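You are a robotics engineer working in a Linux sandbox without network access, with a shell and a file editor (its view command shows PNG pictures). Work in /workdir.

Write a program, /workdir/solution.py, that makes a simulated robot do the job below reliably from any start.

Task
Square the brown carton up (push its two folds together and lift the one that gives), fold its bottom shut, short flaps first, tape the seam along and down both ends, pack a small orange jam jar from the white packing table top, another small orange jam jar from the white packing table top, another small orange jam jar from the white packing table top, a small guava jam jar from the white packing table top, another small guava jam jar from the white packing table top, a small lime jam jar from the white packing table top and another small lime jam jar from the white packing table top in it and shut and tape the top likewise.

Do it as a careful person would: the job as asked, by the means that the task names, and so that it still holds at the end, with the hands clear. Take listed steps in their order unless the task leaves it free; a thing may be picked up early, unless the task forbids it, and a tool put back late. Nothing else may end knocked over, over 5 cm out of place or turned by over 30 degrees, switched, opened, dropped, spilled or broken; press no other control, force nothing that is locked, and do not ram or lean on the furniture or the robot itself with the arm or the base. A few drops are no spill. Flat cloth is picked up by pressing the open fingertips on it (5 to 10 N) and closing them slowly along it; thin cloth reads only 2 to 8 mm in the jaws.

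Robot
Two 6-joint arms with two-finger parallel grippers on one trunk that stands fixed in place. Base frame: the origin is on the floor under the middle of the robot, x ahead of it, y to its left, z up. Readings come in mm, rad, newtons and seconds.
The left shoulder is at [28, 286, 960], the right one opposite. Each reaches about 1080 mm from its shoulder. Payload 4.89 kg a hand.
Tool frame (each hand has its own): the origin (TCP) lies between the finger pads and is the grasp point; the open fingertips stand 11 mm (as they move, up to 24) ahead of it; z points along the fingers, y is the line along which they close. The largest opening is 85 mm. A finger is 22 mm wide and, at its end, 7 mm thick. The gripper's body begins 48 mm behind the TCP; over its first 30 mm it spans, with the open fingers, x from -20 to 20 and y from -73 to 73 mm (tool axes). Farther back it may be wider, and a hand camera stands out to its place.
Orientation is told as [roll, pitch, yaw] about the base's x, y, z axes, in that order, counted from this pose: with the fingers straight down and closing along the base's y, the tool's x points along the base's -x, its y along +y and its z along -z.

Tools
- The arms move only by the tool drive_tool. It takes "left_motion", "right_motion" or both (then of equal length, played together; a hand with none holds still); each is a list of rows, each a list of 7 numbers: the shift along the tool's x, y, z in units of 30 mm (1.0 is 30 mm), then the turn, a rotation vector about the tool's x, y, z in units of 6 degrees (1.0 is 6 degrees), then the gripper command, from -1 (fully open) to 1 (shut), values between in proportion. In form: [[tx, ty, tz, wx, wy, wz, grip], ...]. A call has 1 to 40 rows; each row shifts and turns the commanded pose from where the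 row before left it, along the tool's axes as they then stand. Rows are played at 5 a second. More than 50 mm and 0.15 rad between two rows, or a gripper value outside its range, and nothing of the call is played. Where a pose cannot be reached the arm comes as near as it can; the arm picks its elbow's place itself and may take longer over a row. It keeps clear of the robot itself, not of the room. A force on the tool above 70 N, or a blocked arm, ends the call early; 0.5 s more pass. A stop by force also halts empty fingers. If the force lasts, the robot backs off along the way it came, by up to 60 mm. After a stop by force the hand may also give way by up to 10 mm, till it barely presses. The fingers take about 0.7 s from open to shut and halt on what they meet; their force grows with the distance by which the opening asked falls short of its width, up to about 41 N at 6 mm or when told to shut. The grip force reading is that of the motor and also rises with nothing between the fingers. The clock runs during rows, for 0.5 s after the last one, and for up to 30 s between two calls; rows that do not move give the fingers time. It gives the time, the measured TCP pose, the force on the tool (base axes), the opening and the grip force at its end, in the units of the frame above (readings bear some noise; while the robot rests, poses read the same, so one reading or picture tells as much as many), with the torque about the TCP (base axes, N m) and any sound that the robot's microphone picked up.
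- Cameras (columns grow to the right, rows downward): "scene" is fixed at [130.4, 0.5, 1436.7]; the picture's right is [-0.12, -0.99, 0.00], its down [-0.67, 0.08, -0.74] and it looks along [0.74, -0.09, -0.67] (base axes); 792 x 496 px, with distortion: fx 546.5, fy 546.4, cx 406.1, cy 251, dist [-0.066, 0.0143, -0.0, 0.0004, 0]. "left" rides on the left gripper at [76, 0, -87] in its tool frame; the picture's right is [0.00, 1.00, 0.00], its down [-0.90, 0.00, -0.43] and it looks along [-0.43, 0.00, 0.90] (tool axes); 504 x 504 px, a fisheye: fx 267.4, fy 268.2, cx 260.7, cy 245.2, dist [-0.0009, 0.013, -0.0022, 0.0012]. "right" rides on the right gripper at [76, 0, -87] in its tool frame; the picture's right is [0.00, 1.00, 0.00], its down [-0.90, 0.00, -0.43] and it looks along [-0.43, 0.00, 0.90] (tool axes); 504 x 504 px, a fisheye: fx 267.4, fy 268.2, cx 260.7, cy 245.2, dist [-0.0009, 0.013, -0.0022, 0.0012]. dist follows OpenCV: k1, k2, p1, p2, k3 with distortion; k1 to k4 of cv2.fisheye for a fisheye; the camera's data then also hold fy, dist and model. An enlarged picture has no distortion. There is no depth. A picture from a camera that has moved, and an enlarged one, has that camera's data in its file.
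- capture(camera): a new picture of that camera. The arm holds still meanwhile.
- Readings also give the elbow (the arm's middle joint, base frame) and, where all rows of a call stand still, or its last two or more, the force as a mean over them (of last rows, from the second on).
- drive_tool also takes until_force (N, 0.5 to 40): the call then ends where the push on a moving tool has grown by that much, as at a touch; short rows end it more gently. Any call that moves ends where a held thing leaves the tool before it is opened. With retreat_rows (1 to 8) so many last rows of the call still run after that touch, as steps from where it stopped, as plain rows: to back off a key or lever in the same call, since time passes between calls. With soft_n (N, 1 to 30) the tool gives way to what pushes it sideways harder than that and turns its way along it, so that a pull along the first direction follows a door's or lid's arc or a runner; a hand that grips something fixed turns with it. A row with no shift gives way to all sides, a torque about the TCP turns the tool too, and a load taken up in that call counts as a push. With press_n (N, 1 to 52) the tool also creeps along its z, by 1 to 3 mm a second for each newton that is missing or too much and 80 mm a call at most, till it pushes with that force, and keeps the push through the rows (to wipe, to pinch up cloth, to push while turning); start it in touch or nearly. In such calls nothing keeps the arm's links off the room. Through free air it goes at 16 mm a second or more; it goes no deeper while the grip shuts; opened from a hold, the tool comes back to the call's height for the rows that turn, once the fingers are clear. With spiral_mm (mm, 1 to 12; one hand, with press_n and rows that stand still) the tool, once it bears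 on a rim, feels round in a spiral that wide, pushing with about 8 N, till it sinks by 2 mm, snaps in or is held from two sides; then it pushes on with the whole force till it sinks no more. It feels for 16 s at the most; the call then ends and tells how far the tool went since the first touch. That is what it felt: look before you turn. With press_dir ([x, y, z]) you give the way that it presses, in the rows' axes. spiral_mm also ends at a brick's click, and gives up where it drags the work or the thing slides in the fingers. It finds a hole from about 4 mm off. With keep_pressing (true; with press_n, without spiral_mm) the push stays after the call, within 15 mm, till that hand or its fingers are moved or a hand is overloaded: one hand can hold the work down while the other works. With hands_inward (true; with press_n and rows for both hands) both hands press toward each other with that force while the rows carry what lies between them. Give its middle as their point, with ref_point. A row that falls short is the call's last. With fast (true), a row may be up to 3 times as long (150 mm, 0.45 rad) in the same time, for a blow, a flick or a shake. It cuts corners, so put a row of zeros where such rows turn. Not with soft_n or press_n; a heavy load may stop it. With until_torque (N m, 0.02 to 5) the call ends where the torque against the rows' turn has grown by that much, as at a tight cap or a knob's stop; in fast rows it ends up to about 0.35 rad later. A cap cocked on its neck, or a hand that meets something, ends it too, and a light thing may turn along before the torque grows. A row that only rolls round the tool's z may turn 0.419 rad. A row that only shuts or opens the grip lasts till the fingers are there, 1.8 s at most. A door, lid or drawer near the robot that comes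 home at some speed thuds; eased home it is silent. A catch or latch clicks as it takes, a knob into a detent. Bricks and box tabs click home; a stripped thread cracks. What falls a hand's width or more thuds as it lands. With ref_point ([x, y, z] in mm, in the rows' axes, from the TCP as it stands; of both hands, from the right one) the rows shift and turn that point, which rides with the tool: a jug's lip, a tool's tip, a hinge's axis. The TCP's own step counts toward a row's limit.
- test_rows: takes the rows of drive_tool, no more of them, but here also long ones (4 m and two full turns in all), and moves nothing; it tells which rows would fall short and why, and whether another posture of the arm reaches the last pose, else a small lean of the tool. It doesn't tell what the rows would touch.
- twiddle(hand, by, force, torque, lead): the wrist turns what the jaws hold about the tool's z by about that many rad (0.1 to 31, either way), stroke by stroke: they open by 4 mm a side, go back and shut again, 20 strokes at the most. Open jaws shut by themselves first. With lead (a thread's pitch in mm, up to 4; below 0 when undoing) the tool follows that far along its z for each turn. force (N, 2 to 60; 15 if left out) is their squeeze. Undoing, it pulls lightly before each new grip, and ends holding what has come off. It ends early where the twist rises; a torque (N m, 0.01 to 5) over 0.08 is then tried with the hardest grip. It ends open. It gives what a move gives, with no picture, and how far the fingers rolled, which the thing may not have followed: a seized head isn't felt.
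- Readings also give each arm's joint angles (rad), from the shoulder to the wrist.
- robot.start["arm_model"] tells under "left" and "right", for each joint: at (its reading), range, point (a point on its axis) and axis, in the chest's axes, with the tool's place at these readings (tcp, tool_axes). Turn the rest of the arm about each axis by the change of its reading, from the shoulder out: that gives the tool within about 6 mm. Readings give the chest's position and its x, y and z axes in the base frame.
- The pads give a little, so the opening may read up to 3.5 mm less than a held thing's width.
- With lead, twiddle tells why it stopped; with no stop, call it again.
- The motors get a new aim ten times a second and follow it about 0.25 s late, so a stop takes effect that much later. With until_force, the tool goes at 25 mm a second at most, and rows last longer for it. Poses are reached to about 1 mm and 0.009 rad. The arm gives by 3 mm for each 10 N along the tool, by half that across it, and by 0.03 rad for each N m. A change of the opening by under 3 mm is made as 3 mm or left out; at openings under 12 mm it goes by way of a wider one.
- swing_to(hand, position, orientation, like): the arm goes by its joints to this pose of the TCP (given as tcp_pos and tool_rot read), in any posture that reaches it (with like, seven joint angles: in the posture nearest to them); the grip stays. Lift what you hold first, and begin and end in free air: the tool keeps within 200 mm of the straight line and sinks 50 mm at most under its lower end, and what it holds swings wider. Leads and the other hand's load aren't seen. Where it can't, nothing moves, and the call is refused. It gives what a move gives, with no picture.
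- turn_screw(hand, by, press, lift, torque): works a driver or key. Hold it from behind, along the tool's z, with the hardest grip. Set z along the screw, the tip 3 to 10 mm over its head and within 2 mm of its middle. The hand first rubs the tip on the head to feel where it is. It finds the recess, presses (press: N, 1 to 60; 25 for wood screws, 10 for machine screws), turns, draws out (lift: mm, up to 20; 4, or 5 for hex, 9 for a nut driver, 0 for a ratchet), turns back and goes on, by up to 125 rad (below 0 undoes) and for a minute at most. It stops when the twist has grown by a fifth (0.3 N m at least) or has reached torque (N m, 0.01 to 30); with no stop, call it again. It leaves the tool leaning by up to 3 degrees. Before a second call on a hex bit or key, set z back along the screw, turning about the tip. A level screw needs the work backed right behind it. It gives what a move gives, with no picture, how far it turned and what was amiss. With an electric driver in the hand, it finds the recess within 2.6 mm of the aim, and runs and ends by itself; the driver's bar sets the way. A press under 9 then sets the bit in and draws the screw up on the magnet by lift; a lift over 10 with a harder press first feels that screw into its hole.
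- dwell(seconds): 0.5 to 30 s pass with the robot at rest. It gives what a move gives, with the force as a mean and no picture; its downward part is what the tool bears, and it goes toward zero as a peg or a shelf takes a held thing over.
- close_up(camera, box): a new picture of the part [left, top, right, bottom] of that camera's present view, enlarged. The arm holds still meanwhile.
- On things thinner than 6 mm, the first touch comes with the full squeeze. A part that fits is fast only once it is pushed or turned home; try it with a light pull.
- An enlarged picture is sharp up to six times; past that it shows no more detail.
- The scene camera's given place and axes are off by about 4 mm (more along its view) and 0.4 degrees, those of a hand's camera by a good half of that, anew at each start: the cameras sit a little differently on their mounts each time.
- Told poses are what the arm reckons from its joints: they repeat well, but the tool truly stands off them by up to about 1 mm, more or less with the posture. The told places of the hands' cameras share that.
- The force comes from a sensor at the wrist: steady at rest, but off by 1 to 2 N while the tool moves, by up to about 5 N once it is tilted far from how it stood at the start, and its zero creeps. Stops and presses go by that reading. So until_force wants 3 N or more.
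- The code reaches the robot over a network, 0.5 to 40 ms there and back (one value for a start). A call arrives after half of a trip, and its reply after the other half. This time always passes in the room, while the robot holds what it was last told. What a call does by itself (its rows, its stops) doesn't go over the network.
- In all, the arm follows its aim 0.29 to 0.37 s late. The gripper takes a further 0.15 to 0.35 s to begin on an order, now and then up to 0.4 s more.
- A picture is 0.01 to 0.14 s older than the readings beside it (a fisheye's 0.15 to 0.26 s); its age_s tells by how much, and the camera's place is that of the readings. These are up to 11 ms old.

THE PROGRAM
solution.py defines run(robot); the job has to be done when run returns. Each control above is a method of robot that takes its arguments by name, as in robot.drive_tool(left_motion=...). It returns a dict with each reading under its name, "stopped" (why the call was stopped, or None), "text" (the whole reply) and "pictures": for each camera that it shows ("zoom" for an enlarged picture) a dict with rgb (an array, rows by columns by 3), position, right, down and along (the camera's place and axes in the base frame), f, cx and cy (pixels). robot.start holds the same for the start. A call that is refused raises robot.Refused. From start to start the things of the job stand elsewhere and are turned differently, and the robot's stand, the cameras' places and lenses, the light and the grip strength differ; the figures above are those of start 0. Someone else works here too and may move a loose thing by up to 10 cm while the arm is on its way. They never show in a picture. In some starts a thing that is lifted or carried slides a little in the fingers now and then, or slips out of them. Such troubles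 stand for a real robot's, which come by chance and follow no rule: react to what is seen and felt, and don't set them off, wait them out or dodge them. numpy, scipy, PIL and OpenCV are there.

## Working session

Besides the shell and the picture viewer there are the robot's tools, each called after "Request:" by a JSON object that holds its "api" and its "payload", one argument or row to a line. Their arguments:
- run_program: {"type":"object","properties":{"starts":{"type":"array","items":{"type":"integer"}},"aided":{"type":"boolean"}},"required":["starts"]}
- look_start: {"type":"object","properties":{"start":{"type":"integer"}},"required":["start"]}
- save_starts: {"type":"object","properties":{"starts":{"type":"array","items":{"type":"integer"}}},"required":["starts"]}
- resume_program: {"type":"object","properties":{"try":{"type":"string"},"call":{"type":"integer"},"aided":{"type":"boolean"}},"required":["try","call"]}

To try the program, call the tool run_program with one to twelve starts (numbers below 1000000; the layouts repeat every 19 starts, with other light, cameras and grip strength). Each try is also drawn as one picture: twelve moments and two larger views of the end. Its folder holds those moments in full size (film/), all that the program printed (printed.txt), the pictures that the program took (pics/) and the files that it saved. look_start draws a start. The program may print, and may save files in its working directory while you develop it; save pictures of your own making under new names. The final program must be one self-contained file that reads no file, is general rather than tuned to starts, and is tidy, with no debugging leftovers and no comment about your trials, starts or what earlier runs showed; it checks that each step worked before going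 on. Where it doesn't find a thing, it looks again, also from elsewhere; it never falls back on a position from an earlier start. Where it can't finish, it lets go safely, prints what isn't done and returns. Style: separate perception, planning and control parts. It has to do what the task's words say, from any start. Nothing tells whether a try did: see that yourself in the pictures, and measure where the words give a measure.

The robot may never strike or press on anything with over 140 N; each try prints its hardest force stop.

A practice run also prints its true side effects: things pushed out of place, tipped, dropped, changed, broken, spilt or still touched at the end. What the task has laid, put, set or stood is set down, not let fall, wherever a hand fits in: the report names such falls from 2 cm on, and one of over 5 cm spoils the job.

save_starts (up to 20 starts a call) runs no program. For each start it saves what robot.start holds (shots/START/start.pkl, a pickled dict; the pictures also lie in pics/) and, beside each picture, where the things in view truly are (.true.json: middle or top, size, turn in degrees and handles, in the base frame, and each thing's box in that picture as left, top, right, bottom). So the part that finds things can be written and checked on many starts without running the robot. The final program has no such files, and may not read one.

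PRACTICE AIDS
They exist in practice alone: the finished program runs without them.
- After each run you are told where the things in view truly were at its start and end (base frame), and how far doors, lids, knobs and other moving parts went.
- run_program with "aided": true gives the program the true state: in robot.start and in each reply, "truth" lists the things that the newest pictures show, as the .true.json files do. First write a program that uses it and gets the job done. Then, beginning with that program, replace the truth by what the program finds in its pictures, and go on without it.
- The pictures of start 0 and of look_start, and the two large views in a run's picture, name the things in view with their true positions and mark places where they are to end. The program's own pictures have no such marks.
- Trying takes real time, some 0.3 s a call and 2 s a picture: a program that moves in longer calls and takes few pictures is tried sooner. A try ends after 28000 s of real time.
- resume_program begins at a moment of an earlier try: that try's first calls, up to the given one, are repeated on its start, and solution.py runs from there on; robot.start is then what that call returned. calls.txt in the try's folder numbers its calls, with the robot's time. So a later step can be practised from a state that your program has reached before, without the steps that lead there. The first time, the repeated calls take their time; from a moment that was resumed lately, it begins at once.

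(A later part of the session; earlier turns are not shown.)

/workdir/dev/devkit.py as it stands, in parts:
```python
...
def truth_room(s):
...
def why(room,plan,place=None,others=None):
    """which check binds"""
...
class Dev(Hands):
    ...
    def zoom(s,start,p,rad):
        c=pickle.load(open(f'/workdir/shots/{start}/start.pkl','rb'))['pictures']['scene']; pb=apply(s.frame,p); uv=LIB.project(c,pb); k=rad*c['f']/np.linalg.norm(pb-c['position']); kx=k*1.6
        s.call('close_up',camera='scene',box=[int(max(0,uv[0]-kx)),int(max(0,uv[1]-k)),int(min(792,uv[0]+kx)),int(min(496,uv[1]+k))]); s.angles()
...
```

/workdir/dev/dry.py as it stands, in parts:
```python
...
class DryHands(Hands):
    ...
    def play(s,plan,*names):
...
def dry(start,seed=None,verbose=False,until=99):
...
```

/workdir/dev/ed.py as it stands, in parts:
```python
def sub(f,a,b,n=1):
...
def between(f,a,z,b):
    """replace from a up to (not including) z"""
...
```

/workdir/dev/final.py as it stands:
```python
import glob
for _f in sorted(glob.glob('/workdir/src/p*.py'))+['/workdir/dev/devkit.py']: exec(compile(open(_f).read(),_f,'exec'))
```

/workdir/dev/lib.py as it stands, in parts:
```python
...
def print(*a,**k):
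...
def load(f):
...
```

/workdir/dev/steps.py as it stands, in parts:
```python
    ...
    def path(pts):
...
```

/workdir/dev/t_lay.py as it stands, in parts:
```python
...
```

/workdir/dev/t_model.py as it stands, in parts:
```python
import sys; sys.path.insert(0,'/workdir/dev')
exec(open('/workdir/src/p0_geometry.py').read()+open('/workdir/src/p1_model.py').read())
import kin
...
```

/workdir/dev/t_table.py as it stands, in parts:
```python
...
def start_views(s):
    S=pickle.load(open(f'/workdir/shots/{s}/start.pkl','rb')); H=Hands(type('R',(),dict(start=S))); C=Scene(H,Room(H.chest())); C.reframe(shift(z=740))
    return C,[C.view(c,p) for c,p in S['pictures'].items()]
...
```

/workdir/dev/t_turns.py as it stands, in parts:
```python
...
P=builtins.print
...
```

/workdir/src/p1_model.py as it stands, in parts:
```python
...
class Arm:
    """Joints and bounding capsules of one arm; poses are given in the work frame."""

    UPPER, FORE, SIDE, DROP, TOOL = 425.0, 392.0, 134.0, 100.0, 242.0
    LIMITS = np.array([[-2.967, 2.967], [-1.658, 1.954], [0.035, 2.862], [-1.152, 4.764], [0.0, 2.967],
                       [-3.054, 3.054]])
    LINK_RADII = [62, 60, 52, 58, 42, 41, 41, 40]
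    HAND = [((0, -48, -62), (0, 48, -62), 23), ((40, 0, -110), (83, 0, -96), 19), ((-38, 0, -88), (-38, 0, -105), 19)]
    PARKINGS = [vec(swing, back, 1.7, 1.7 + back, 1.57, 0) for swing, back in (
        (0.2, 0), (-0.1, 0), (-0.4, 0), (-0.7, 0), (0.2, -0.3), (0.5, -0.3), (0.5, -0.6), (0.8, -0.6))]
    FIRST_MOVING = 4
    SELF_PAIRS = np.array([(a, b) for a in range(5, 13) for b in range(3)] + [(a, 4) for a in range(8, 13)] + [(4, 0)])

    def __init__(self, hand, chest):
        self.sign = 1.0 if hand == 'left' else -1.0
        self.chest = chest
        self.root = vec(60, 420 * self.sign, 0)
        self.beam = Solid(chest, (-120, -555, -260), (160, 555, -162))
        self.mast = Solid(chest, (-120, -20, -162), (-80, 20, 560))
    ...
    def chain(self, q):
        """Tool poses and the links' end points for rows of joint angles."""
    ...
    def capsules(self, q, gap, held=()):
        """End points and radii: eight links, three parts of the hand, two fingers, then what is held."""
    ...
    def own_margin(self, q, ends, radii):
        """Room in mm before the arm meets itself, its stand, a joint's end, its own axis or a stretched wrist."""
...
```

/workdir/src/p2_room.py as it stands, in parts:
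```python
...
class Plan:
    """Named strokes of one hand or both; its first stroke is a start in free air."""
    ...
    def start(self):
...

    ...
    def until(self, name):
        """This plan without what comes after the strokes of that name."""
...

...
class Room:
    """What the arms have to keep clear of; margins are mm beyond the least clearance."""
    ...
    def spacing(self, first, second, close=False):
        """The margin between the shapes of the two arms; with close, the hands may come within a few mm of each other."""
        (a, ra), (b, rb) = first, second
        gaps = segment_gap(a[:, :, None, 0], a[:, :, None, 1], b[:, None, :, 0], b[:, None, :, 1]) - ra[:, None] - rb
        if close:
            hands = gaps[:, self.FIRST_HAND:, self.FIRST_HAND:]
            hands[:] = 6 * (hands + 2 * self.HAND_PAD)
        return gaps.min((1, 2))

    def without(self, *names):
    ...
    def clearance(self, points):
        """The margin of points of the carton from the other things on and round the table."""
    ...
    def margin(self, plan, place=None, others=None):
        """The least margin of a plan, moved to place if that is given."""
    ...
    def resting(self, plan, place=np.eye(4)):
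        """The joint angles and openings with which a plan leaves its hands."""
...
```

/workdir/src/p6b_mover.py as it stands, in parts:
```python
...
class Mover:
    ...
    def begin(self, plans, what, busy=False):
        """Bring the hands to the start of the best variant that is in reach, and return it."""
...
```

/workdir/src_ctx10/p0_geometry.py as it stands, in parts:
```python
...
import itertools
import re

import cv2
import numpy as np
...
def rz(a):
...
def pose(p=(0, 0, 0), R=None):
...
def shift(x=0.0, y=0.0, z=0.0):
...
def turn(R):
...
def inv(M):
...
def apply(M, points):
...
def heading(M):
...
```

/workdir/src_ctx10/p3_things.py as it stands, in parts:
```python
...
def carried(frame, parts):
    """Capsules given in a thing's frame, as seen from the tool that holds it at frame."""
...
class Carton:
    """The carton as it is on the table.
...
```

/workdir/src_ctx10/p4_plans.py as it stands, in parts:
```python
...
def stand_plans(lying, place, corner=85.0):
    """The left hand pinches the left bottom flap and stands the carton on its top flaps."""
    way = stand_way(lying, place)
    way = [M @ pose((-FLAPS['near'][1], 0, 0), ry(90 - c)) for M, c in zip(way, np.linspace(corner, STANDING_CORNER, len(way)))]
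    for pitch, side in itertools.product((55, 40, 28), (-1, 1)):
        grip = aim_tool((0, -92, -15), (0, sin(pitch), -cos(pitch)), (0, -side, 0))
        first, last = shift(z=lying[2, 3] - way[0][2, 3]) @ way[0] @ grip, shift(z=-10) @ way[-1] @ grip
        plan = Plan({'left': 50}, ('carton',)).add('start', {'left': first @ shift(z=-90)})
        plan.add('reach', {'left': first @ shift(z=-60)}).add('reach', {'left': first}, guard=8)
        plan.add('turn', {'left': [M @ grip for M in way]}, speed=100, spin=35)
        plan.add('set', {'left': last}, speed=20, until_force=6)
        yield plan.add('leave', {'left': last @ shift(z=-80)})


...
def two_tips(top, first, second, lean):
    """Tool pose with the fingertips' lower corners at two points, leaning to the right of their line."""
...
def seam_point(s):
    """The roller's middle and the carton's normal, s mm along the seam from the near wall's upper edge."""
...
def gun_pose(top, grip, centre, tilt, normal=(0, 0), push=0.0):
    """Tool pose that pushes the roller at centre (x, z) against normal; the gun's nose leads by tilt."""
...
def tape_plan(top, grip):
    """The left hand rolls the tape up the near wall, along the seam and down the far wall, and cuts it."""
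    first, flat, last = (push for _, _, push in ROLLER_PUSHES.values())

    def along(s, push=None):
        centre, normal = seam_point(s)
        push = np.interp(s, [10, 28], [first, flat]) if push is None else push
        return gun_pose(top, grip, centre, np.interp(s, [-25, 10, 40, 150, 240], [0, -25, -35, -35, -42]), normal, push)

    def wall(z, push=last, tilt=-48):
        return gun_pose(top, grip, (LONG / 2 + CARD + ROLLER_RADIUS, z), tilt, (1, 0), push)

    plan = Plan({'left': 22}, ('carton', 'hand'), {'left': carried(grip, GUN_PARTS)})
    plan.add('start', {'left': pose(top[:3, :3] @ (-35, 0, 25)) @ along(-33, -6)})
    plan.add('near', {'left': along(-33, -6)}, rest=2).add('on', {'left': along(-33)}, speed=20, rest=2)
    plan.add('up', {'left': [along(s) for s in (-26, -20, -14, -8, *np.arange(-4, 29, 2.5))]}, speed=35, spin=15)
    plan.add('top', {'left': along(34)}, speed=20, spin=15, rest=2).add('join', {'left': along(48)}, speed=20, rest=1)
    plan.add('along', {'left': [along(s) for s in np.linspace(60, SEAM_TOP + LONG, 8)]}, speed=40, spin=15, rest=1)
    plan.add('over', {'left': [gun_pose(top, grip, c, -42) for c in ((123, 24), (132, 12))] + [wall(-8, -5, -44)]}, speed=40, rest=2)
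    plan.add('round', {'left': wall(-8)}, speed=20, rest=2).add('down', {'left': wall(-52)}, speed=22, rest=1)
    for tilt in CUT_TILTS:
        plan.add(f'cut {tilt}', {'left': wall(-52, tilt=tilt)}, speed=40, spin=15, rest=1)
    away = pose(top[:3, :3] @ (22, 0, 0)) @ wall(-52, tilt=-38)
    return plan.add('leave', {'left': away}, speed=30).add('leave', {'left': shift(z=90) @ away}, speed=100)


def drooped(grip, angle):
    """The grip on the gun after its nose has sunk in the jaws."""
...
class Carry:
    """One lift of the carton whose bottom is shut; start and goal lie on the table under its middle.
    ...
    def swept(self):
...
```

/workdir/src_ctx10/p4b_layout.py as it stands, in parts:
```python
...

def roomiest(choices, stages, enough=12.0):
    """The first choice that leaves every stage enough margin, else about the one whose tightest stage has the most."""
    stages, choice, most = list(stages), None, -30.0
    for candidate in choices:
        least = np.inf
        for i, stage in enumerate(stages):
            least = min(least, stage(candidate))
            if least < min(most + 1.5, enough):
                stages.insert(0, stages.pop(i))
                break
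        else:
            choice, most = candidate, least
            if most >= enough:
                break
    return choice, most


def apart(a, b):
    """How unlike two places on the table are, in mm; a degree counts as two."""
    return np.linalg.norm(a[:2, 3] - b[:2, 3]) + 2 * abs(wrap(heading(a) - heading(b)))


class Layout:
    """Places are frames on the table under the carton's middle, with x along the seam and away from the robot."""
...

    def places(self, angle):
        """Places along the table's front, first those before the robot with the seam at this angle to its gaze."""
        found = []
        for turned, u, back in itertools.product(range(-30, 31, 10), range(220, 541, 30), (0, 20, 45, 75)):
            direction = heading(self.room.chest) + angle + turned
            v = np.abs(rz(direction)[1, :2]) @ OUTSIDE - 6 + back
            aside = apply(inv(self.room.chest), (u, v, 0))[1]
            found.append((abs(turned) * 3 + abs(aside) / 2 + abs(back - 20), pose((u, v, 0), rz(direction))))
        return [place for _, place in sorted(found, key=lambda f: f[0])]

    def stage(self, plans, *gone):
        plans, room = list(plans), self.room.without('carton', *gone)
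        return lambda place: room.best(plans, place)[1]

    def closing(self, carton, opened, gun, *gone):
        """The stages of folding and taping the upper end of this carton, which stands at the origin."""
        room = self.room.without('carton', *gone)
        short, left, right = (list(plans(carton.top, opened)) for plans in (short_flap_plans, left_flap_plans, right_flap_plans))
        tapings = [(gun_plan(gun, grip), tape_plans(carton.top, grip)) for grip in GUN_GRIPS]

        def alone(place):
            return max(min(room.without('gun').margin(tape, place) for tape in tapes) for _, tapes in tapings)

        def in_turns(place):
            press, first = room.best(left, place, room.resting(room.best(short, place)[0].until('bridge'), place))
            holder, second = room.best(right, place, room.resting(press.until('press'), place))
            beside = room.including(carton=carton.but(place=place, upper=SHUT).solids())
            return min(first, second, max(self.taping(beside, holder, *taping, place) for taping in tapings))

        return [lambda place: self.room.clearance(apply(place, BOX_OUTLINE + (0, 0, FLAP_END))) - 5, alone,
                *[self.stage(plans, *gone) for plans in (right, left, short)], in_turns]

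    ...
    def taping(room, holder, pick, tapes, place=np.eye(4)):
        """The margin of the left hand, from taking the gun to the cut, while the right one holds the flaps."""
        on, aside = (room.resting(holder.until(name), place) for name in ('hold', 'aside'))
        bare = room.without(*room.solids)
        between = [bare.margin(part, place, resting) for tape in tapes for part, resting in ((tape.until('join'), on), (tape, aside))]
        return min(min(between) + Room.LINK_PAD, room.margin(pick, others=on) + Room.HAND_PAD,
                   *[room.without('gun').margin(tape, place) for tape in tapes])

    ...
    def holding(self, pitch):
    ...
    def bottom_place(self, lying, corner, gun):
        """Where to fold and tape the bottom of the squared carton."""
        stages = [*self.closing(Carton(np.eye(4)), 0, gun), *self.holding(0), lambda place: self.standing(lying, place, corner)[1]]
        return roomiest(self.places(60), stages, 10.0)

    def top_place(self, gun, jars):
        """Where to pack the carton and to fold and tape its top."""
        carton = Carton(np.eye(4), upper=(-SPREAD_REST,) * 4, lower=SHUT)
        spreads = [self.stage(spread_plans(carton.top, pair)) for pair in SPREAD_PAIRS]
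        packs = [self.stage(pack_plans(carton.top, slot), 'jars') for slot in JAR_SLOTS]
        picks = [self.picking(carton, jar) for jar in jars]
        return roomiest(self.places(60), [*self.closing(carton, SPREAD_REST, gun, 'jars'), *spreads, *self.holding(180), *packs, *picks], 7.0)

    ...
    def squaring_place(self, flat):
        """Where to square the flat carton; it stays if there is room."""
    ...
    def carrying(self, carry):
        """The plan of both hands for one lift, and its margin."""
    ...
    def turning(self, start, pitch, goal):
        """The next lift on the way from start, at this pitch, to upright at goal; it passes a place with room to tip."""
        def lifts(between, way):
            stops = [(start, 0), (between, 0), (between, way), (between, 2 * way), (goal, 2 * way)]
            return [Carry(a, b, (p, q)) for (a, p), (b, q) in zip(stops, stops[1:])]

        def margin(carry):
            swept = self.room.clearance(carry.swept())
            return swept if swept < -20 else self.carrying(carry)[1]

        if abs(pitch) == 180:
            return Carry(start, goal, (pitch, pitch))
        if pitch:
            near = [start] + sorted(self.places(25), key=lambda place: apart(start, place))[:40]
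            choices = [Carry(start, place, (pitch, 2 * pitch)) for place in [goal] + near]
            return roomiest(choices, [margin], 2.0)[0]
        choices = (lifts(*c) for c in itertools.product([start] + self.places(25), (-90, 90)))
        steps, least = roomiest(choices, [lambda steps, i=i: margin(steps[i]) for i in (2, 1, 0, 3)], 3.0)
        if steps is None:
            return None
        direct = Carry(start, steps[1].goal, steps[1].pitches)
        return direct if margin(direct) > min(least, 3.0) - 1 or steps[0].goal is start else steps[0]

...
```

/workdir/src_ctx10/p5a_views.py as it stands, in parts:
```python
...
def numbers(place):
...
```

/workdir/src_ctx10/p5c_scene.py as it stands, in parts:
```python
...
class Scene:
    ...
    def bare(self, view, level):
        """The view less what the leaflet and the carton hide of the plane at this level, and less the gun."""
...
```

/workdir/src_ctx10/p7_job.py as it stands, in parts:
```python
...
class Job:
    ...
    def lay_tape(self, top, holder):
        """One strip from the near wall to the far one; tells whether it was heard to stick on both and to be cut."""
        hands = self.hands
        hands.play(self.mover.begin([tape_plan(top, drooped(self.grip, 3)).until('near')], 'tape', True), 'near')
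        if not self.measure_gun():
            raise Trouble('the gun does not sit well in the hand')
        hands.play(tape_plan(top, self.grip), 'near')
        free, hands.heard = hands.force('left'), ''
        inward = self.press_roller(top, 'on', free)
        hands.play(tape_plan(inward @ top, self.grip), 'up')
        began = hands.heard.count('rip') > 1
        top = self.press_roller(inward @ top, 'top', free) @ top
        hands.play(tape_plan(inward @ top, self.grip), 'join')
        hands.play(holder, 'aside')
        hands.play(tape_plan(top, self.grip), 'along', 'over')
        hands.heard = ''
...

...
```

```bash
cd /workdir && export OMP_NUM_THREADS=1 OPENBLAS_NUM_THREADS=1; cat > dev/t_map.py <<'E'
import sys; sys.path.insert(0,'/workdir/dev')
from t_turns import *
def tape2(top,grip,t0):
    def along(s,push=5): c,n=seam_point(s); return gun_pose(top,grip,c,np.interp(s,[-25,10,40,150,240],[t0,-25,-35,-35,-42]),n,push)
    def wall(z,push=5.5,tilt=-48): return gun_pose(top,grip,(LONG/2+CARD+ROLLER_RADIUS,z),tilt,(1,0),push)
    p=Plan({'left':22},('carton','hand'),{'left':carried(grip,GUN_PARTS)}).add('start',{'left':pose(top[:3,:3]@(-8,0,50))@along(-33,-6)}).add('near',{'left':along(-33,-6)})
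    p.add('up',{'left':[along(s) for s in (-33,-10,10,28)]}).add('join',{'left':along(48)}).add('along',{'left':[along(s) for s in (100,170,237)]})
    p.add('down',{'left':[gun_pose(top,grip,(132,12),-42),wall(-8),wall(-52),wall(-52,tilt=-32)]}); away=pose(top[:3,:3]@(22,0,0))@wall(-52,tilt=-38)
    return p.add('leave',{'left':[away,shift(z=90)@away]})
def holder(top,lean,fwd=0):
    z=LID-HINGE; return Plan({'right':50},('carton','hand')).add('start',{'right':two_tips(top,(42,14,z-5),(92,-14,z-5),lean)})
if __name__=='__main__':
  s=int(sys.argv[1]); t0,lean,gt=map(float,sys.argv[2:5]); F,room,gun,flat,jars=truth_room(s); grip=pose((-45,-17.8,33),ry(-gt)@DOWN@rz(180))
  for c in (Carton(np.eye(4)),Carton(np.eye(4),lower=SHUT)):
    R=room.without('gun',*['jars']*(c.lower==SHUT)); t=tape2(c.top,grip,t0); j=t.until('join'); H=holder(c.top,lean); bare=R.without(*R.solids); out=[]
    short,left,right=(list(p(c.top,SPREAD_REST*(c.lower==SHUT))) for p in (short_flap_plans,left_flap_plans,right_flap_plans))
    for h in range(70,151,10):
        best=(-999,)
        for u in range(230,381,15):
            for v in range(100,341,15):
                p=pose((u,v,0),rz(h)); m=[room.clearance(apply(p,BOX_OUTLINE+(0,0,FLAP_END)))-5, v-np.abs(rz(h)[1,:2])@OUTSIDE+20]
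                for f in (lambda:R.margin(t,p),lambda:bare.margin(j,p,R.resting(H,p))+12,lambda:room.best(right,p)[1],lambda:room.best(left,p)[1],lambda:room.best(short,p)[1]):
                    if min(m)<=best[0]: break
                    m.append(f())
                if min(m)>best[0]: best=(min(m),u,v,'clear edge tape hold right left short'.split()[int(np.argmin(m))])
        out.append(f'{h}:{best[0]:.0f}({best[1]},{best[2]},{best[3]})')
    P(*sys.argv[1:],*out,flush=True)
E
(for a in "13 0 45 35" "13 -20 45 35" "13 -20 25 35"; do python dev/t_map.py $a; done > /tmp/d1.txt 2>&1 &) ; for a in "8 0 45 35" "8 -20 45 35" "8 -20 45 42"; do python dev/t_map.py $a; done > /tmp/d2.txt 2>&1; sleep 10; cat /tmp/d1.txt /tmp/d2.txt
```

```text
13 0 45 35 70:-19(230,160,tape) 80:-9(230,190,clear) 90:-7(230,190,clear) 100:-6(260,205,hold) 110:7(260,205,clear) 120:6(275,220,hold) 130:-5(275,250,hold) 140:-10(230,280,clear) 150:-29(230,340,hold)
13 0 45 35 70:-26(245,100,tape) 80:-20(245,250,tape) 90:-22(230,175,tape) 100:-14(230,190,hold) 110:-4(245,205,tape) 120:4(275,220,hold) 130:-10(260,235,clear) 140:-16(230,265,hold) 150:-35(350,325,right)
13 -20 45 35 70:-19(230,160,tape) 80:-9(230,190,clear) 90:5(230,175,clear) 100:8(260,190,tape) 110:10(290,190,hold) 120:6(275,220,hold) 130:-0(275,235,hold) 140:-3(350,235,hold) 150:-3(275,175,hold)
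13 -20 45 35 70:-24(245,100,tape) 80:-20(245,250,tape) 90:-9(230,160,tape) 100:-4(230,190,clear) 110:-4(275,205,tape) 120:6(275,220,hold) 130:-0(275,235,hold) 140:-3(275,250,hold) 150:-3(275,250,hold)
13 -20 25 35 70:-19(230,160,tape) 80:-9(230,190,clear) 90:9(245,145,hold) 100:-4(230,190,clear) 110:-21(230,295,hold) 120:-37(230,100,hold) 130:-48(320,340,hold) 140:-48(245,100,hold) 150:-56(230,100,hold)
8 0 45 35 70:-19(230,175,tape) 80:8(260,160,short) 90:12(245,175,tape) 100:6(260,190,hold) 110:10(275,205,hold) 120:10(305,235,hold) 130:4(275,235,clear) 140:-9(275,250,hold) 150:-10(230,295,clear)
8 0 45 35 70:-23(245,205,tape) 80:-22(230,280,short) 90:-3(230,145,right) 100:-5(230,190,clear) 110:4(260,190,hold) 120:9(275,220,hold) 130:4(275,235,clear) 140:-10(230,160,clear) 150:-18(230,265,hold)
8 -20 45 35 70:-19(230,175,tape) 80:8(260,160,short) 90:15(245,145,right) 100:15(260,160,right) 110:10(275,205,hold) 120:10(290,175,hold) 130:4(275,235,clear) 140:-1(275,250,clear) 150:-3(335,220,hold)
8 -20 45 35 70:-23(245,205,tape) 80:-22(230,280,short) 90:-2(260,145,right) 100:6(245,160,tape) 110:8(260,190,clear) 120:9(275,205,hold) 130:4(275,235,clear) 140:-1(275,250,clear) 150:-4(320,220,hold)
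8 -20 45 42 70:-22(260,100,right) 80:8(260,160,short) 90:15(245,145,right) 100:15(260,160,right) 110:10(275,205,hold) 120:10(290,175,hold) 130:4(275,235,clear) 140:-1(275,250,clear) 150:-3(335,220,hold)
8 -20 45 42 70:-25(290,100,tape) 80:-22(260,235,tape) 90:-2(260,145,right) 100:3(245,160,tape) 110:8(260,190,clear) 120:9(275,205,hold) 130:4(275,235,clear) 140:-1(275,250,clear) 150:-4(320,220,hold)
```

```bash
cd /workdir && export OMP_NUM_THREADS=1 OPENBLAS_NUM_THREADS=1; python - <<'E'
import sys; sys.path.insert(0,'/workdir/dev')
from ed import *
sub('src/p4_plans.py',"pose(top[:3, :3] @ (-35, 0, 25)) @ along(-33, -6)","pose(top[:3, :3] @ (-8, 0, 55)) @ along(-33, -6)")
sub('src/p7_job.py',"""        hands.play(self.mover.begin([tape_plan(top, drooped(self.grip, 3)).until('near')], 'tape', True), 'near')
""","""        self.mover.begin([tape_plan(top, drooped(self.grip, 3)).until('near')], 'tape', True)
""")
sub('src/p4b_layout.py',"room.margin(pick, others=on) + Room.HAND_PAD,","room.margin(pick, others=on) + 3,")
between('src/p4b_layout.py','    def places(self','    def stage(','''    def places(self, angle):
        """Places along the table's front, first those before the robot with the seam at this angle to its gaze.

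        Those of a coarse grid all come before those of a finer one."""
        found = []
        for turned, u, back in itertools.product(range(-50, 31, 10), range(220, 521, 15), range(0, 131, 12)):
            direction = heading(self.room.chest) + angle + turned
            v = np.abs(rz(direction)[1, :2]) @ OUTSIDE - 6 + back
            aside, fine = apply(inv(self.room.chest), (u, v, 0))[1], bool((u - 220) % 30 or back % 24)
            found.append(((fine, abs(turned) * 3 + abs(aside) / 2 + abs(back - 20)), pose((u, v, 0), rz(direction))))
        return [place for _, place in sorted(found, key=lambda f: f[0])]

''')
E
cat > dr <<'E'
#!/bin/bash
# dr "args for cpu 1" "args for cpu 2"
cd /workdir; export OMP_NUM_THREADS=1 OPENBLAS_NUM_THREADS=1
timeout 560 python dev/dry.py $1 > /tmp/d1.txt 2>&1 &
timeout 560 python dev/dry.py $2 > /tmp/d2.txt 2>&1; wait
cat /tmp/d1.txt /tmp/d2.txt | sed "s/'take a jar: -[0-9] r jars -[0-9]',\? \?//g; s/| retries \[\] //; s/| tight \[\] //; s/| moves {}//" | cut -c1-${W:-330}
E
chmod +x dr; ./dr "8 16" "13 18"
```

```text
8: (280,217,110) (280,244,130) DONE robot 629s cpu 419s 2:205s 4:200s | moves {'tape': -8}
```

```bash
cd /workdir && export OMP_NUM_THREADS=1 OPENBLAS_NUM_THREADS=1; python - <<'E'
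import sys; sys.path.insert(0,'/workdir/dev')
from ed import *
between('src/p4b_layout.py','    def places(self','    def stage(','''    def places(self, angle):
        """Places along the table's front, first those before the robot with the seam at this angle to its gaze."""
        found = []
        for turned, u, back in itertools.product(range(-50, 31, 10), range(220, 521, 30), (0, 20, 45, 70, 95, 120)):
            direction = heading(self.room.chest) + angle + turned
            v = np.abs(rz(direction)[1, :2]) @ OUTSIDE - 6 + back
            aside = apply(inv(self.room.chest), (u, v, 0))[1]
            found.append((abs(turned) * 3 + abs(aside) / 2 + abs(back - 20), pose((u, v, 0), rz(direction))))
        return [place for _, place in sorted(found, key=lambda f: f[0])]

    def place_for(self, stages, enough):
        """The first place that leaves these stages enough margin, else the best one, made better in small steps."""
        def borne(place):
            return apply(place, BOX_OUTLINE)[:, 1].min() + 20

        stages = [borne, *stages]
        place, margin = roomiest(self.places(60), stages, enough)
        for size in (12, 8, 5):
            if place is not None and margin < enough:
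                steps = sorted(itertools.product((0, -size, size), repeat=3), key=np.linalg.norm)
                place, margin = roomiest([shift(u, v) @ place @ turn(rz(a / 3)) for u, v, a in steps], stages, enough)
        return place, margin

''')
sub('src/p4b_layout.py','return roomiest(self.places(60), stages, 10.0)','return self.place_for(stages, 10.0)')
sub('src/p4b_layout.py',"return roomiest(self.places(60), [*self.closing(carton, SPREAD_REST, gun, 'jars'), *spreads, *self.holding(180), *packs, *picks], 7.0)","return self.place_for([*self.closing(carton, SPREAD_REST, gun, 'jars'), *spreads, *self.holding(180), *packs, *picks], 7.0)")
between('src/p4b_layout.py','def roomiest(','def apart','''def roomiest(choices, stages, enough=12.0):
    """The first choice that leaves every stage enough margin, else about the one whose tightest stage has the most.

    The stages that have ruled out most choices for their time are tried first."""
    choice, most = None, -30.0
    spent, ruled = np.arange(len(stages)) * 1e-6, np.ones(len(stages))
    for candidate in choices:
        least = np.inf
        for i in np.argsort(spent / ruled):
            spent[i] -= time.process_time()
            least = min(least, stages[i](candidate))
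            spent[i] += time.process_time()
            if least < min(most + 1.5, enough):
                ruled[i] += 1
                break
        else:
            choice, most = candidate, least
            if most >= enough:
                break
    return choice, most


''')
sub('src/p0_geometry.py','import re\n','import re\nimport time\n')
sub('src/p4b_layout.py','''        def in_turns(place):''','''        def past_holder(place):
            held = room.resting(hold, place)
            return max(bare.margin(join, place, held) for join in joins) + Room.LINK_PAD

        def in_turns(place):''')
sub('src/p4b_layout.py','''for grip in GUN_GRIPS]

        def alone''','''for grip in GUN_GRIPS]
        bare, hold, joins = room.without(*room.solids), right[0].until('hold'), [tapes[0].until('join') for _, tapes in tapings]

        def alone''')
sub('src/p4b_layout.py',"- 5, alone,\n","- 5, alone, past_holder,\n")
E
cat > /tmp/a.py <<'E'
import sys,time,cProfile,pstats; sys.path.insert(0,'/workdir/dev')
from final import *
P=builtins.print
F,room,gun,flat,jars=truth_room(int(sys.argv[1])); L=Layout(room); t=time.time()
pr=cProfile.Profile(); pr.enable()
q,m=L.squaring_place(flat); P('sq',numbers(q),m,time.time()-t); t=time.time()
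b,m=L.bottom_place(Carton(q@shift(115),None,85).lying,85,gun); P('bottom',numbers(b),m,time.time()-t); t=time.time()
tp,m=L.top_place(gun,[p for _,p in jars]); P('top',numbers(tp),m,time.time()-t); t=time.time()
p,pitch=b,0
for i in range(5):
    c=L.turning(p,pitch,tp)
    if c is None: P('NONE',time.time()-t); break
    p,pitch=c.goal,c.pitches[1]; P('  ->',numbers(p),pitch,L.carrying(c)[1],time.time()-t); t=time.time()
    if abs(pitch)==180 and apart(p,tp)<5: break
pr.disable(); s=pstats.Stats(pr); 
R=sorted(((v[3],v[0],k[2]) for k,v in s.stats.items() if 'src' in k[0]),reverse=True)[:22]; P(' '.join(f'{n}:{t:.0f}s/{c}' for t,c,n in R))
E
cp /tmp/a.py dev/t_lay.py; python /tmp/a.py 8 > /tmp/d1.txt 2>&1 & python /tmp/a.py 13 > /tmp/d2.txt 2>&1; wait; cat /tmp/d1.txt /tmp/d2.txt
```

```text
sq [298. 175.   6.] 6.19734809962177 4.395691156387329
bottom [280.  216.2 111.8] 7.891550887605362 25.326773166656494
top [288.  240.3 126.2] 6.785275960693525 22.153646230697632
  -> [280.  216.2 111.8] -90 6.22783955619505 0.6369421482086182
  -> [288.  240.3 126.2] -180 3.3866366123468765 0.563946008682251
roomiest:47s/11 place_for:45s/2 margin:45s/10659 margins:40s/10229 best:26s/1941 bottom_place:25s/1 in_turns:24s/150 distance:24s/225714 top_place:22s/1 <lambda>:11s/1059 <genexpr>:11s/450 taping:11s/300 shape:8s/16440 capsules:7s/16440 segment_gap:7s/18343 own_margin:6s/12205 chain:6s/16440 spacing:5s/6138 past_holder:5s/912 joints:5s/14836 <genexpr>:5s/2736 squaring_place:4s/1
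sq [298. 175.   6.] 5.744786063899738 2.5176949501037598
bottom [267.  233.1 107.7] 1.766824078916585 25.3116774559021
top [272.  244.7 126.7] -0.6677685322176075 22.868512630462646
  -> [280.  143.4 115.1] -90 2.306786148966978 2.6007120609283447
  -> [272.  244.7 126.7] -180 5.4380183199628505 0.5303611755371094
roomiest:49s/11 margin:47s/10668 place_for:46s/2 margins:42s/9899 best:28s/1882 bottom_place:25s/1 top_place:23s/1 in_turns:23s/109 distance:23s/220259 <lambda>:12s/1047 <genexpr>:9s/327 taping:9s/218 shape:8s/15794 capsules:8s/15794 segment_gap:7s/17771 chain:6s/15794 own_margin:6s/11958 past_holder:6s/994 <genexpr>:6s/2982 spacing:5s/5813 joints:5s/14816 carrying:3s/25
```

```bash
cd /workdir; ./dr "8 16 7" "13 18 1"
```

```text
8: (280,216,112) (288,240,126) DONE robot 629s cpu 54s 2:21s 4:20s | moves {'tape': -6}
16: (280,261,110) (280,269,126) DONE robot 612s cpu 64s 2:24s 4:27s | tight ['take the gun: -0 l carton -0'] | moves {'tape': -5}
7: (370,109,95) (370,129,95) DONE robot 660s cpu 24s | tight ['square the carton: -5 l gun -5', ] 
13: (267,228,106) (268,245,127) DONE robot 606s cpu 254s 2:23s 4:217s | tight ['tape: -2 other -2@0:w3/upper'] | moves {'tape': -10}
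RETRY the arms do not reach to stand the carton ['stand:171', 'approach:122', 'begin:90']
18: FAIL step 2 the arms do not reach to stand the carton robot 92s cpu 46s | retries ['the arms do not reach to stand the carton'] | tight ['square the carton: 2 l gun 2'] 
1: (280,128,95) (280,128,95) DONE robot 616s cpu 45s 2:17s 4:15s 
```

```bash
cd /workdir && W=200 ./dr "-v -u3 18" "-v -u2 7" | grep -v '^=='
```

```text
    feel the table 17 l carton 17
    slide the carton 26 r self 26
    square the carton 2 l gun 2
    stand the carton 5 other -2@10:w3/f1
      route False 12.2s ends [88.1 -0.5] [1.0] [-0.4  0.   1.7  1.7  1.6 -0.2] [ 1.3  0.7  1.4  2.1  2.1 -1.7]
      route False 12.3s ends [88.1 -0.5] [1.0] [-0.4  0.   1.7  1.7  1.6 -0.2] [ 1.3  0.7  1.4  2.1  2.1 -1.7]
RETRY the arms do not reach to stand the carton ['stand:171', 'approach:122', 'begin:90']
18: FAIL step 2 the arms do not reach to stand the carton robot 92s cpu 43s | retries ['the arms do not reach to stand the carton'] | tight ['square the carton: 2 l gun 2'] 
    feel the table 20 l gun 20
    slide the carton 31 r reach 31
    square the carton -5 l gun -5
7: DONE robot 75s cpu 3s | tight ['square the carton: -5 l gun -5'] 
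```

```bash
cd /workdir && export OMP_NUM_THREADS=1 OPENBLAS_NUM_THREADS=1; python - <<'E'
import pickle,numpy as np
print([tuple(np.round(pickle.load(open(f'/workdir/shots/{s}/start.pkl','rb'))['pictures']['scene']['position']).astype(int).tolist()) for s in range(19)])
import sys; sys.path.insert(0,'/workdir/dev')
from ed import *
between('src/p1_model.py','    PARKINGS =','    FIRST_MOVING','''    PARKINGS = [vec(swing, back, bend, bend + back, 1.57, 0) for swing, back, bend in (
        (0.2, 0, 1.7), (-0.1, 0, 1.7), (-0.4, 0, 1.7), (-0.7, 0, 1.7), (0.4, -0.3, 1.1), (0.7, -0.3, 1.0), (1.0, -0.3, 0.9))]
''')
sub('src/p4_plans.py',"add('start', {'left': first @ shift(z=-90)})","add('start', {'left': first @ shift(z=-120)})")
E
cat > /tmp/a.py <<'E'
import sys; sys.path.insert(0,'/workdir/dev')
from final import *
A=Arm('right',shift(0,0,960))
for q in A.PARKINGS:
    e,r=A.capsules(q[None],85); builtins.print(q,A.own_margin(q[None],e,r),A.chain(q[None])[0][0,:3,3],'elbow',e[0,3,1],'wrist',e[0,6,1])
E
python /tmp/a.py; W=200 ./dr "-v -u3 18" "-v -u3 8 16" | grep -v '^=='
```

```text
[(130, 0, 1437), (758, -887, 1858), (794, -675, 1872), (-29, 56, 1893), (742, -536, 1562), (-60, 106, 1878), (966, -1020, 1630), (-65, 165, 1335), (26, 143, 1594), (-78, 141, 1414), (135, 165, 1568), (786, -950, 1652), (24, -57, 1453), (-40, 325, 1952), (920, -617, 1476), (123, 114, 1597), (-31, -973, 1360), (-12, 20, 1313), (-74, 223, 1498)]
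[0.2 0.  1.7 1.7 1.6 0. ] [98.1] [ 512.3 -191.4 1092.5] elbow [  60. -420. 1385.] wrist [ 512.4 -191.6 1334.5]
[-0.1  0.   1.7  1.7  1.6  0. ] [98.1] [ 559.7 -335.3 1092.5] elbow [  60. -420. 1385.] wrist [ 559.7 -335.5 1334.5]
[-0.4  0.   1.7  1.7  1.6  0. ] [98.1] [ 562.4 -486.7 1092.5] elbow [  60. -420. 1385.] wrist [ 562.3 -486.9 1334.5]
[-0.7  0.   1.7  1.7  1.6  0. ] [98.1] [ 520.3 -632.2 1092.5] elbow [  60. -420. 1385.] wrist [ 520.1 -632.4 1334.5]
[ 0.4 -0.3  1.1  0.8  1.6  0. ] [78.5] [ 243.2 -196.9 1397.1] elbow [ -55.7 -468.9 1366. ] wrist [ 243.2 -197.  1639.1]
[ 0.7 -0.3  1.   0.7  1.6  0. ] [72.2] [ 147.1 -171.2 1423.8] elbow [ -36.1 -500.9 1366. ] wrist [ 147.2 -171.3 1665.8]
[ 1.  -0.3  0.9  0.6  1.6  0. ] [65.6] [  52.8 -182.8 1447.5] elbow [  -7.9 -525.7 1366. ] wrist [  53.  -182.9 1689.5]
    feel the table 17 l carton 17
    slide the carton 26 r self 26
    square the carton 5 l gun 5
    stand the carton 1 other 1@2:w2/b0
      route 119 1.1s ends [-1.7 35.1] [1.0, -1.0] [ 0.9  0.4  2.2  3.6  1.2 -0.2] [ 1.  -0.3  0.9  0.6  1.6 -0.3] [ 0.7  0.2  1.7  2.3  1.3 -0.5] [-0.2 -0.9  2.3  1.8  1.2 -1.7]
18: (280,216,110) DONE robot 109s cpu 19s 2:16s | tight ['stand the carton: 1 other 1@2:w2/b0'] 
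    feel the table 12 l gun 12
    slide the carton 40 l gun 40
    square the carton 6 l gun 6
    stand the carton 27 l table 27
8: (280,216,112) DONE robot 104s cpu 23s 2:19s 
    feel the table 26 l gun 26
    slide the carton 22 r self 22
    square the carton 5 r jars 5
    stand the carton 9 l self 9
      route 102 1.1s ends [-1.7 36.4] [1.0, -1.0] [ 0.9  0.4  2.2  3.6  1.2 -0.2] [ 1.  -0.3  0.9  0.6  1.6 -0. ] [ 0.7  0.2  1.7  2.3  1.3 -0.5] [-0.2 -0.7  2.3  1.9  1.1 -0.9]
16: (280,266,110) DONE robot 105s cpu 26s 2:22s 
```

```bash
cd /workdir && export OMP_NUM_THREADS=1 OPENBLAS_NUM_THREADS=1; cat > /tmp/a.py <<'E'
import sys,time; sys.path.insert(0,'/workdir/dev')
from final import *
P=builtins.print
F,room,gun,flat,jars=truth_room(13); L=Layout(room)
b=pose((267,228,0),rz(106)); tp=pose((268,245,0),rz(127))
def sh(c):
    plan,m=L.carrying(c); return f'{numbers(c.start).round()}->{numbers(c.goal).round()} {c.pitches} {m:.0f} swept {room.clearance(c.swept()):.0f} {why(room,plan)}'
P(sh(Carry(b,b,(0,0)))); P(sh(Carry(tp,tp,(180,180))))
for w in (-90,90): P(sh(Carry(b,b,(0,w)))); P(sh(Carry(b,tp,(w,2*w))))
F,room,gun,flat,jars=truth_room(7); L=Layout(room); P(numbers(flat)); q,m=L.squaring_place(flat); P(numbers(q),m)
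E
python /tmp/a.py; ./dr "-n1 0 1 2 3 4 5 6 7 9 10" "-n1 11 12 14 15 17 18 16 8"
```

```text
[267. 228. 106.]->[267. 228. 106.] (0, 0) 9 swept 9 l gun 39
[268. 245. 127.]->[268. 245. 127.] (180, 180) 2 swept 2 l gun 6
[267. 228. 106.]->[267. 228. 106.] (0, -90) 6 swept 6 r leaflet 26
[267. 228. 106.]->[268. 245. 127.] (-90, -180) 1 swept 1 r table 5
[267. 228. 106.]->[267. 228. 106.] (0, 90) 12 swept 12 l gun 19
[267. 228. 106.]->[268. 245. 127.] (90, 180) -17 swept -0 l gun -17
[309.5 245.8 -12. ]
[290. 220. -30.] -5.160164112237336
0: (368,107,85) (311,107,94) DONE robot 703s cpu 32s 
1: (278,128,95) (282,128,96) DONE robot 618s cpu 43s 2:16s 4:15s 
2: (461,124,94) (372,118,104) DONE robot 651s cpu 39s 2:15s 4:13s 
3: (429,107,83) (369,109,97) DONE robot 711s cpu 35s 2:12s 
4: (402,127,96) (307,135,105) DONE robot 661s cpu 40s 2:14s 4:14s | tight ['square the carton: -0 l gun -0', ] 
5: (366,118,105) (340,136,104) DONE robot 648s cpu 41s 2:14s 4:17s 
6: (367,108,94) (402,109,95) DONE robot 729s cpu 35s 2:12s 
7: (398,106,96) (366,130,94) DONE robot 661s cpu 31s 4:18s | tight ['square the carton: -5 l gun -5', ] 
9: (397,139,106) (430,137,104) DONE robot 637s cpu 42s 2:22s | moves {'tape': -3}
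10: (430,119,106) (400,120,105) DONE robot 688s cpu 42s 2:13s 4:15s | tight ['square the carton: 2 r jars 2', ] 
11: (404,137,105) (401,113,104) DONE robot 597s cpu 34s 2:16s 
12: (339,142,104) (338,117,106) DONE robot 635s cpu 33s 2:17s | moves {'tape': -5}
14: (338,134,104) (369,118,105) DONE robot 619s cpu 32s 2:16s | tight ['square the carton: -3 l gun -3', ] | moves {'tape': -5}
15: (425,119,105) (430,116,104) DONE robot 663s cpu 38s 2:16s 
17: (429,108,87) (371,110,96) DONE robot 680s cpu 32s 
RETRY there is no room to tape ['close:197', 'lay_tape:277', 'begin:76', 'choose:30']
18: (281,218,114) (273,213,133) FAIL step 13 there is no room to tape robot 565s cpu 50s 2:17s 4:22s | retries ['there is no room to tape'] 
16: (283,265,110) (285,273,127) DONE robot 614s cpu 64s 2:22s 4:28s | tight ['take the gun: -3 l carton -3'] | moves {'tape': -6}
8: (279,217,111) (293,242,128) DONE robot 622s cpu 55s 2:20s 4:20s | moves {'tape': -8}
```

```bash
cd /workdir && export OMP_NUM_THREADS=1 OPENBLAS_NUM_THREADS=1; python - <<'E'
import sys; sys.path.insert(0,'/workdir/dev')
from ed import *
sub('src/p2_room.py','''        if close:
            hands = gaps[:, self.FIRST_HAND:, self.FIRST_HAND:]
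            hands[:] = 6 * (hands + 2 * self.HAND_PAD)
''','''        if close:
            hands = 6 * (gaps[:, self.FIRST_HAND:, self.FIRST_HAND:] + 2 * self.HAND_PAD)
            gaps += self.LINK_PAD
            gaps[:, self.FIRST_HAND:, self.FIRST_HAND:] = hands
''')
sub('src/p2_room.py','with close, the hands may come within a few mm of each other.','with close, they may come nearer, the hands within a few mm.')
sub('src/p4b_layout.py','for join in joins) + Room.LINK_PAD','for join in joins)')
sub('src/p4b_layout.py','min(min(between) + Room.LINK_PAD, room','min(*between, room')
sub('src/p4b_layout.py','''        steps, least = roomiest(choices, [lambda steps, i=i: margin(steps[i]) for i in (2, 1, 0, 3)], 3.0)''','''        enough = min(5.0, margin(Carry(start, start, (0, 0))), margin(Carry(goal, goal, (180, 180)))) - 2
        steps, least = roomiest(choices, [lambda steps, i=i: margin(steps[i]) for i in (2, 1, 0, 3)], enough)''')
sub('src/p4b_layout.py','margin(direct) > min(least, 3.0) - 1','margin(direct) > min(least, enough) - 1')
sub('src/p4b_layout.py','''            return roomiest(choices, [margin], 2.0)[0]''','''            return roomiest(choices, [margin], min(2.0, margin(Carry(goal, goal, (180, 180))) - 3))[0]''')
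E
./dr "-n1 13 18 16" "-n2 18 13 8"; grep -n "def find_jars" -B75 -A50 src/p5b_find.py | sed -n 1,150p
```

```text
13: (266,228,107) (262,241,127) DONE robot 599s cpu 47s 2:14s 4:20s 
18: (281,218,114) (273,213,133) DONE robot 624s cpu 48s 2:15s 4:21s 
16: (283,265,110) (285,273,127) DONE robot 614s cpu 58s 2:21s 4:25s | tight ['take the gun: -3 l carton -3'] 
RETRY the arms do not reach to tape ['close:197', 'lay_tape:277', 'begin:90']
18: (283,215,109) (275,212,130) FAIL step 13 the arms do not reach to tape robot 560s cpu 53s 2:14s 4:21s | retries ['the arms do not reach to tape'] 
13: (266,224,105) (267,245,127) DONE robot 600s cpu 47s 2:14s 4:20s 
8: (277,217,112) (289,240,125) DONE robot 615s cpu 52s 2:19s 4:19s 
106-
107-
108-def find_gun(views, guess, reach):
109-    """The gun as it lies on the table, from its red hub, its roll and its handle."""
110-    probes = [(circle((36.3, 9.4, 52), 26, 12)[:, 0], {RED: 1, WHITE: -1, BROWN: -1}),
111-              (circle((36.3, 9.4, 52), 45, 12)[:, 0], {ORANGE: 0.5, BROWN: 0.3, WHITE: -1, RED: -1}),
112-              (grid(np.linspace(-145, -30, 8), (-23, -13), 40), {RED: 1, WHITE: -0.5, BROWN: -0.5})]
113-    x, found = fit_edges(views, gun_shape(placed(search_place(views, probes, numbers(guess), reach, 5000))), (10, 5, 2.5))
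114-    return placed(x), share(found, 25)
115-
116-
117-def find_in_hand(view, tool, grip, shape, starts):
118-    """The grip on a thing that may have slipped, from its shape before the hand's camera; and how sure that is."""
119-    def slipped(x):
120-        return shift(*grip[:3, 3]) @ nudge(x) @ shift(*-grip[:3, 3])
121-
122-    pieces, spread = shape
123-    best = grip, 0.0
124-    for start in starts:
125-        x, found = fit_edges([view], Shape(start, spread, lambda x: apply(tool @ inv(grip) @ slipped(x), pieces)), (10, 5, 3, 1.5))
126-        best = max(best, (inv(slipped(x)) @ grip, share(found, len(pieces) / 4.5)), key=lambda f: f[1])
127-        if best[1] > 0.85:
128-            break
129-    return best
130-
131-
132-def find_gun_in_hand(view, tool, grip):
133-    starts = [vec(slide, 0, 0, 0, droop, 0) for droop in (0, 4, 8, -4, 12, 17) for slide in (0, 7, -7)]
134-    return find_in_hand(view, tool, grip, (GUN_ROLL, (4, 1.5, 1.5, 1, 5, 1)), starts)
135-
136-
137-LID_HUES = {'guava': (-25, 21), 'orange': (21, 100), 'lime': (110, 175)}
138-LID_RADIUS, LID_HEIGHT = 20.0, 14.5
139-JAM = 19.0, 3.0, 27.0                 # its radius, and from where to where it fills the jar
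140-
141-
142-def lid_shape(place):
143-    """The upper rim of the lid of a jar that stands near place, and the near side of its lower one."""
144-    ring = circle((0, 0, 0), LID_RADIUS, 24)
145-    rims = np.concatenate([ring, ring - LID_HEIGHT * UP]) + (place[2] + JAR_HEIGHT) * UP
146-    return Shape(place[:2], vec(5, 5), lambda x: rims + (*x, 0),
147-                 lambda x, eye: np.r_[np.ones(len(ring), bool), ((eye - (*x, 0)) * ring[:, 0]).sum(1) > 3 * LID_RADIUS ** 2])
148-
149-
150-def lid_kind(view, place):
151-    """The kind of jam, from the strongest colours of the lid; None if it has none."""
152-    tint = view.tints_at(view.project(grid(*[(-11, -4, 4, 11)] * 2, (JAR_HEIGHT, JAR_HEIGHT - LID_HEIGHT)) + place))
153-    if len(tint) < 12:
154-        return None
155-    tint = np.median(tint[np.argsort(-np.linalg.norm(tint, axis=1))[:len(tint) // 3]], 0)
156-    hue = np.degrees(np.arctan2(tint[1], tint[0]))
157-    return next((kind for kind, (low, high) in LID_HUES.items() if low < hue <= high and np.linalg.norm(tint) > 0.3), None)
158-
159-
160-def fit_lid(view, place):
161-    """The place of a standing jar, from the rims of its lid; and how sure that is."""
162-    x, found = fit_edges([view], lid_shape(place), (4, 2.5, 1.5))
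163-    return vec(*x, place[2]), share(found, 10)
164-
165-
166-def lid_scores(view, points, step):
167-    """How much like a lid's rim the picture is round each of a grid of points."""
168-    pixels = view.project(points)
169-    seen = (view.kind(pixels) != HIDDEN) & view.close_to(points)
170-    slopes = np.stack(np.gradient(np.log(view.colours(pixels) + 12), axis=(0, 1)), -1)
171-    angles, score, total = np.arange(0, 360, 15), 0, 0
172-    for angle in angles:
173-        radial = vec(cos(angle), sin(angle))
174-        outward, along = (np.sum((slopes @ d) ** 2, -1) for d in (radial, radial[::-1] * (1, -1)))
175-        back = -np.rint(LID_RADIUS / step * radial).astype(int)
176-        score = score + np.roll(seen * (outward - along) / (outward + along + 0.003), back, (0, 1))
177-        total = total + np.roll(seen, back, (0, 1))
178-    return score / np.maximum(total, 0.85 * len(angles))
179-
180-
181:def find_jars(view, low, high, floor=0.0, step=2.0):
182-    """The kinds and places of the jars that stand on this floor between low and high."""
183-    xs, ys = (np.arange(a - LID_RADIUS, b + LID_RADIUS, step) for a, b in zip(low, high))
184-    points = grid(xs, ys, floor + JAR_HEIGHT).reshape(len(xs), len(ys), 3)
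185-    score, jars = lid_scores(view, points, step) * ((points[..., :2] > low) & (points[..., :2] < high)).all(-1), []
186-    while score.max() > 0.45:
187-        peak = points[np.unravel_index(score.argmax(), score.shape)]
188-        place, sure = fit_lid(view, peak - JAR_HEIGHT * UP)
189-        kind = lid_kind(view, place)
190-        score *= np.linalg.norm(points - peak, axis=-1) > LID_RADIUS / 2
191-        if kind and sure > 0.68:
192-            jars.append((kind, place))
193-            body = segment_gap(view.place, 2 * points - view.place, place, place + 30 * UP) < JAR_RADIUS
194-            score *= (1 - 0.5 * body) * (np.linalg.norm(points - peak, axis=-1) > 1.9 * LID_RADIUS)
195-    return jars
196-
197-
198-def find_jar_in_hand(view, tool, grip):
199-    """The grip on a jar that was taken from straight above, with its x toward the camera."""
200-    ring = circle((0, 0, JAR_HEIGHT), LID_RADIUS, 48)
201-    rims = np.concatenate([ring, ring[ring[:, 0] @ grip[:3, 0] > 0.5 * LID_RADIUS] - LID_HEIGHT * UP])
202-    starts = [vec(0, 0, -sunk, *(tilt * grip[:3, 1])) for tilt in (0, 12, -12) for sunk in (0, 6)]
203-    return find_in_hand(view, tool, grip, (rims, (3, 3, 4, 4, 4, 0.01)), starts)
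204-
205-
206-def meets_cylinder(start, ways, radius, low, high):
207-    """Which rays from start meet a cylinder round the z axis."""
208-    nearest = -(start[..., :2] * ways[..., :2]).sum(-1) / (ways[..., :2] ** 2).sum(-1)
209-    ends = (vec(low, high)[:, None, None] - start[..., 2]) / ways[..., 2]
210-    points = start + np.clip(nearest, ends.min(0), ends.max(0))[..., None] * ways
211-    return np.hypot(points[..., 0], points[..., 1]) < radius
212-
213-
214-def jar_score(frames, eye, rays, depth):
215-    """How well a jar at each frame explains the depth of colour along these rays; its label may hide the jam."""
216-    start, ways = (eye - frames[:, None, :3, 3]) @ frames[:, :3, :3], rays @ frames[:, :3, :3] + 1e-9
217-    neck, vivid = JAR_HEIGHT - LID_HEIGHT, depth > 0.3
218-    lid = meets_cylinder(start, ways, LID_RADIUS, neck, JAR_HEIGHT)
219-    lid &= (start[..., 2] > neck) | ~meets_cylinder(start, ways, LID_RADIUS, 0, neck)
220-    jam = meets_cylinder(start, ways, *JAM) & ~lid
221-    strong = 0.7 + 0.3 * depth / np.percentile(depth[vivid], 90)
222-    return (lid @ np.where(vivid, strong, -1.5) + jam @ np.where(vivid, 0.85, -0.03)) / max(vivid.sum(), 100)
223-
224-
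225-def find_loose_jar(view, near, reach):
226-    """The frame of the foot of the one jar that shows on the bare table, standing or lying; and how sure that is."""
227-    pixels = view.project(grid(*[np.arange(a - reach, a + reach, 3) for a in near[:2]], JAR_RADIUS))
228-    pixels = pixels[view.kind(pixels) != HIDDEN]
229-    rays = view.rays(pixels)
230-    spots, below = (view.place + rays * (z - view.place[2]) / rays[:, 2:] for z in (JAR_RADIUS, 0))
231-    depth = np.linalg.norm(view.tints_at(pixels), axis=1) * ((below[:, :2] > 6) & (below[:, :2] < vec(*TABLE_SIZE) - 6)).all(1)
```

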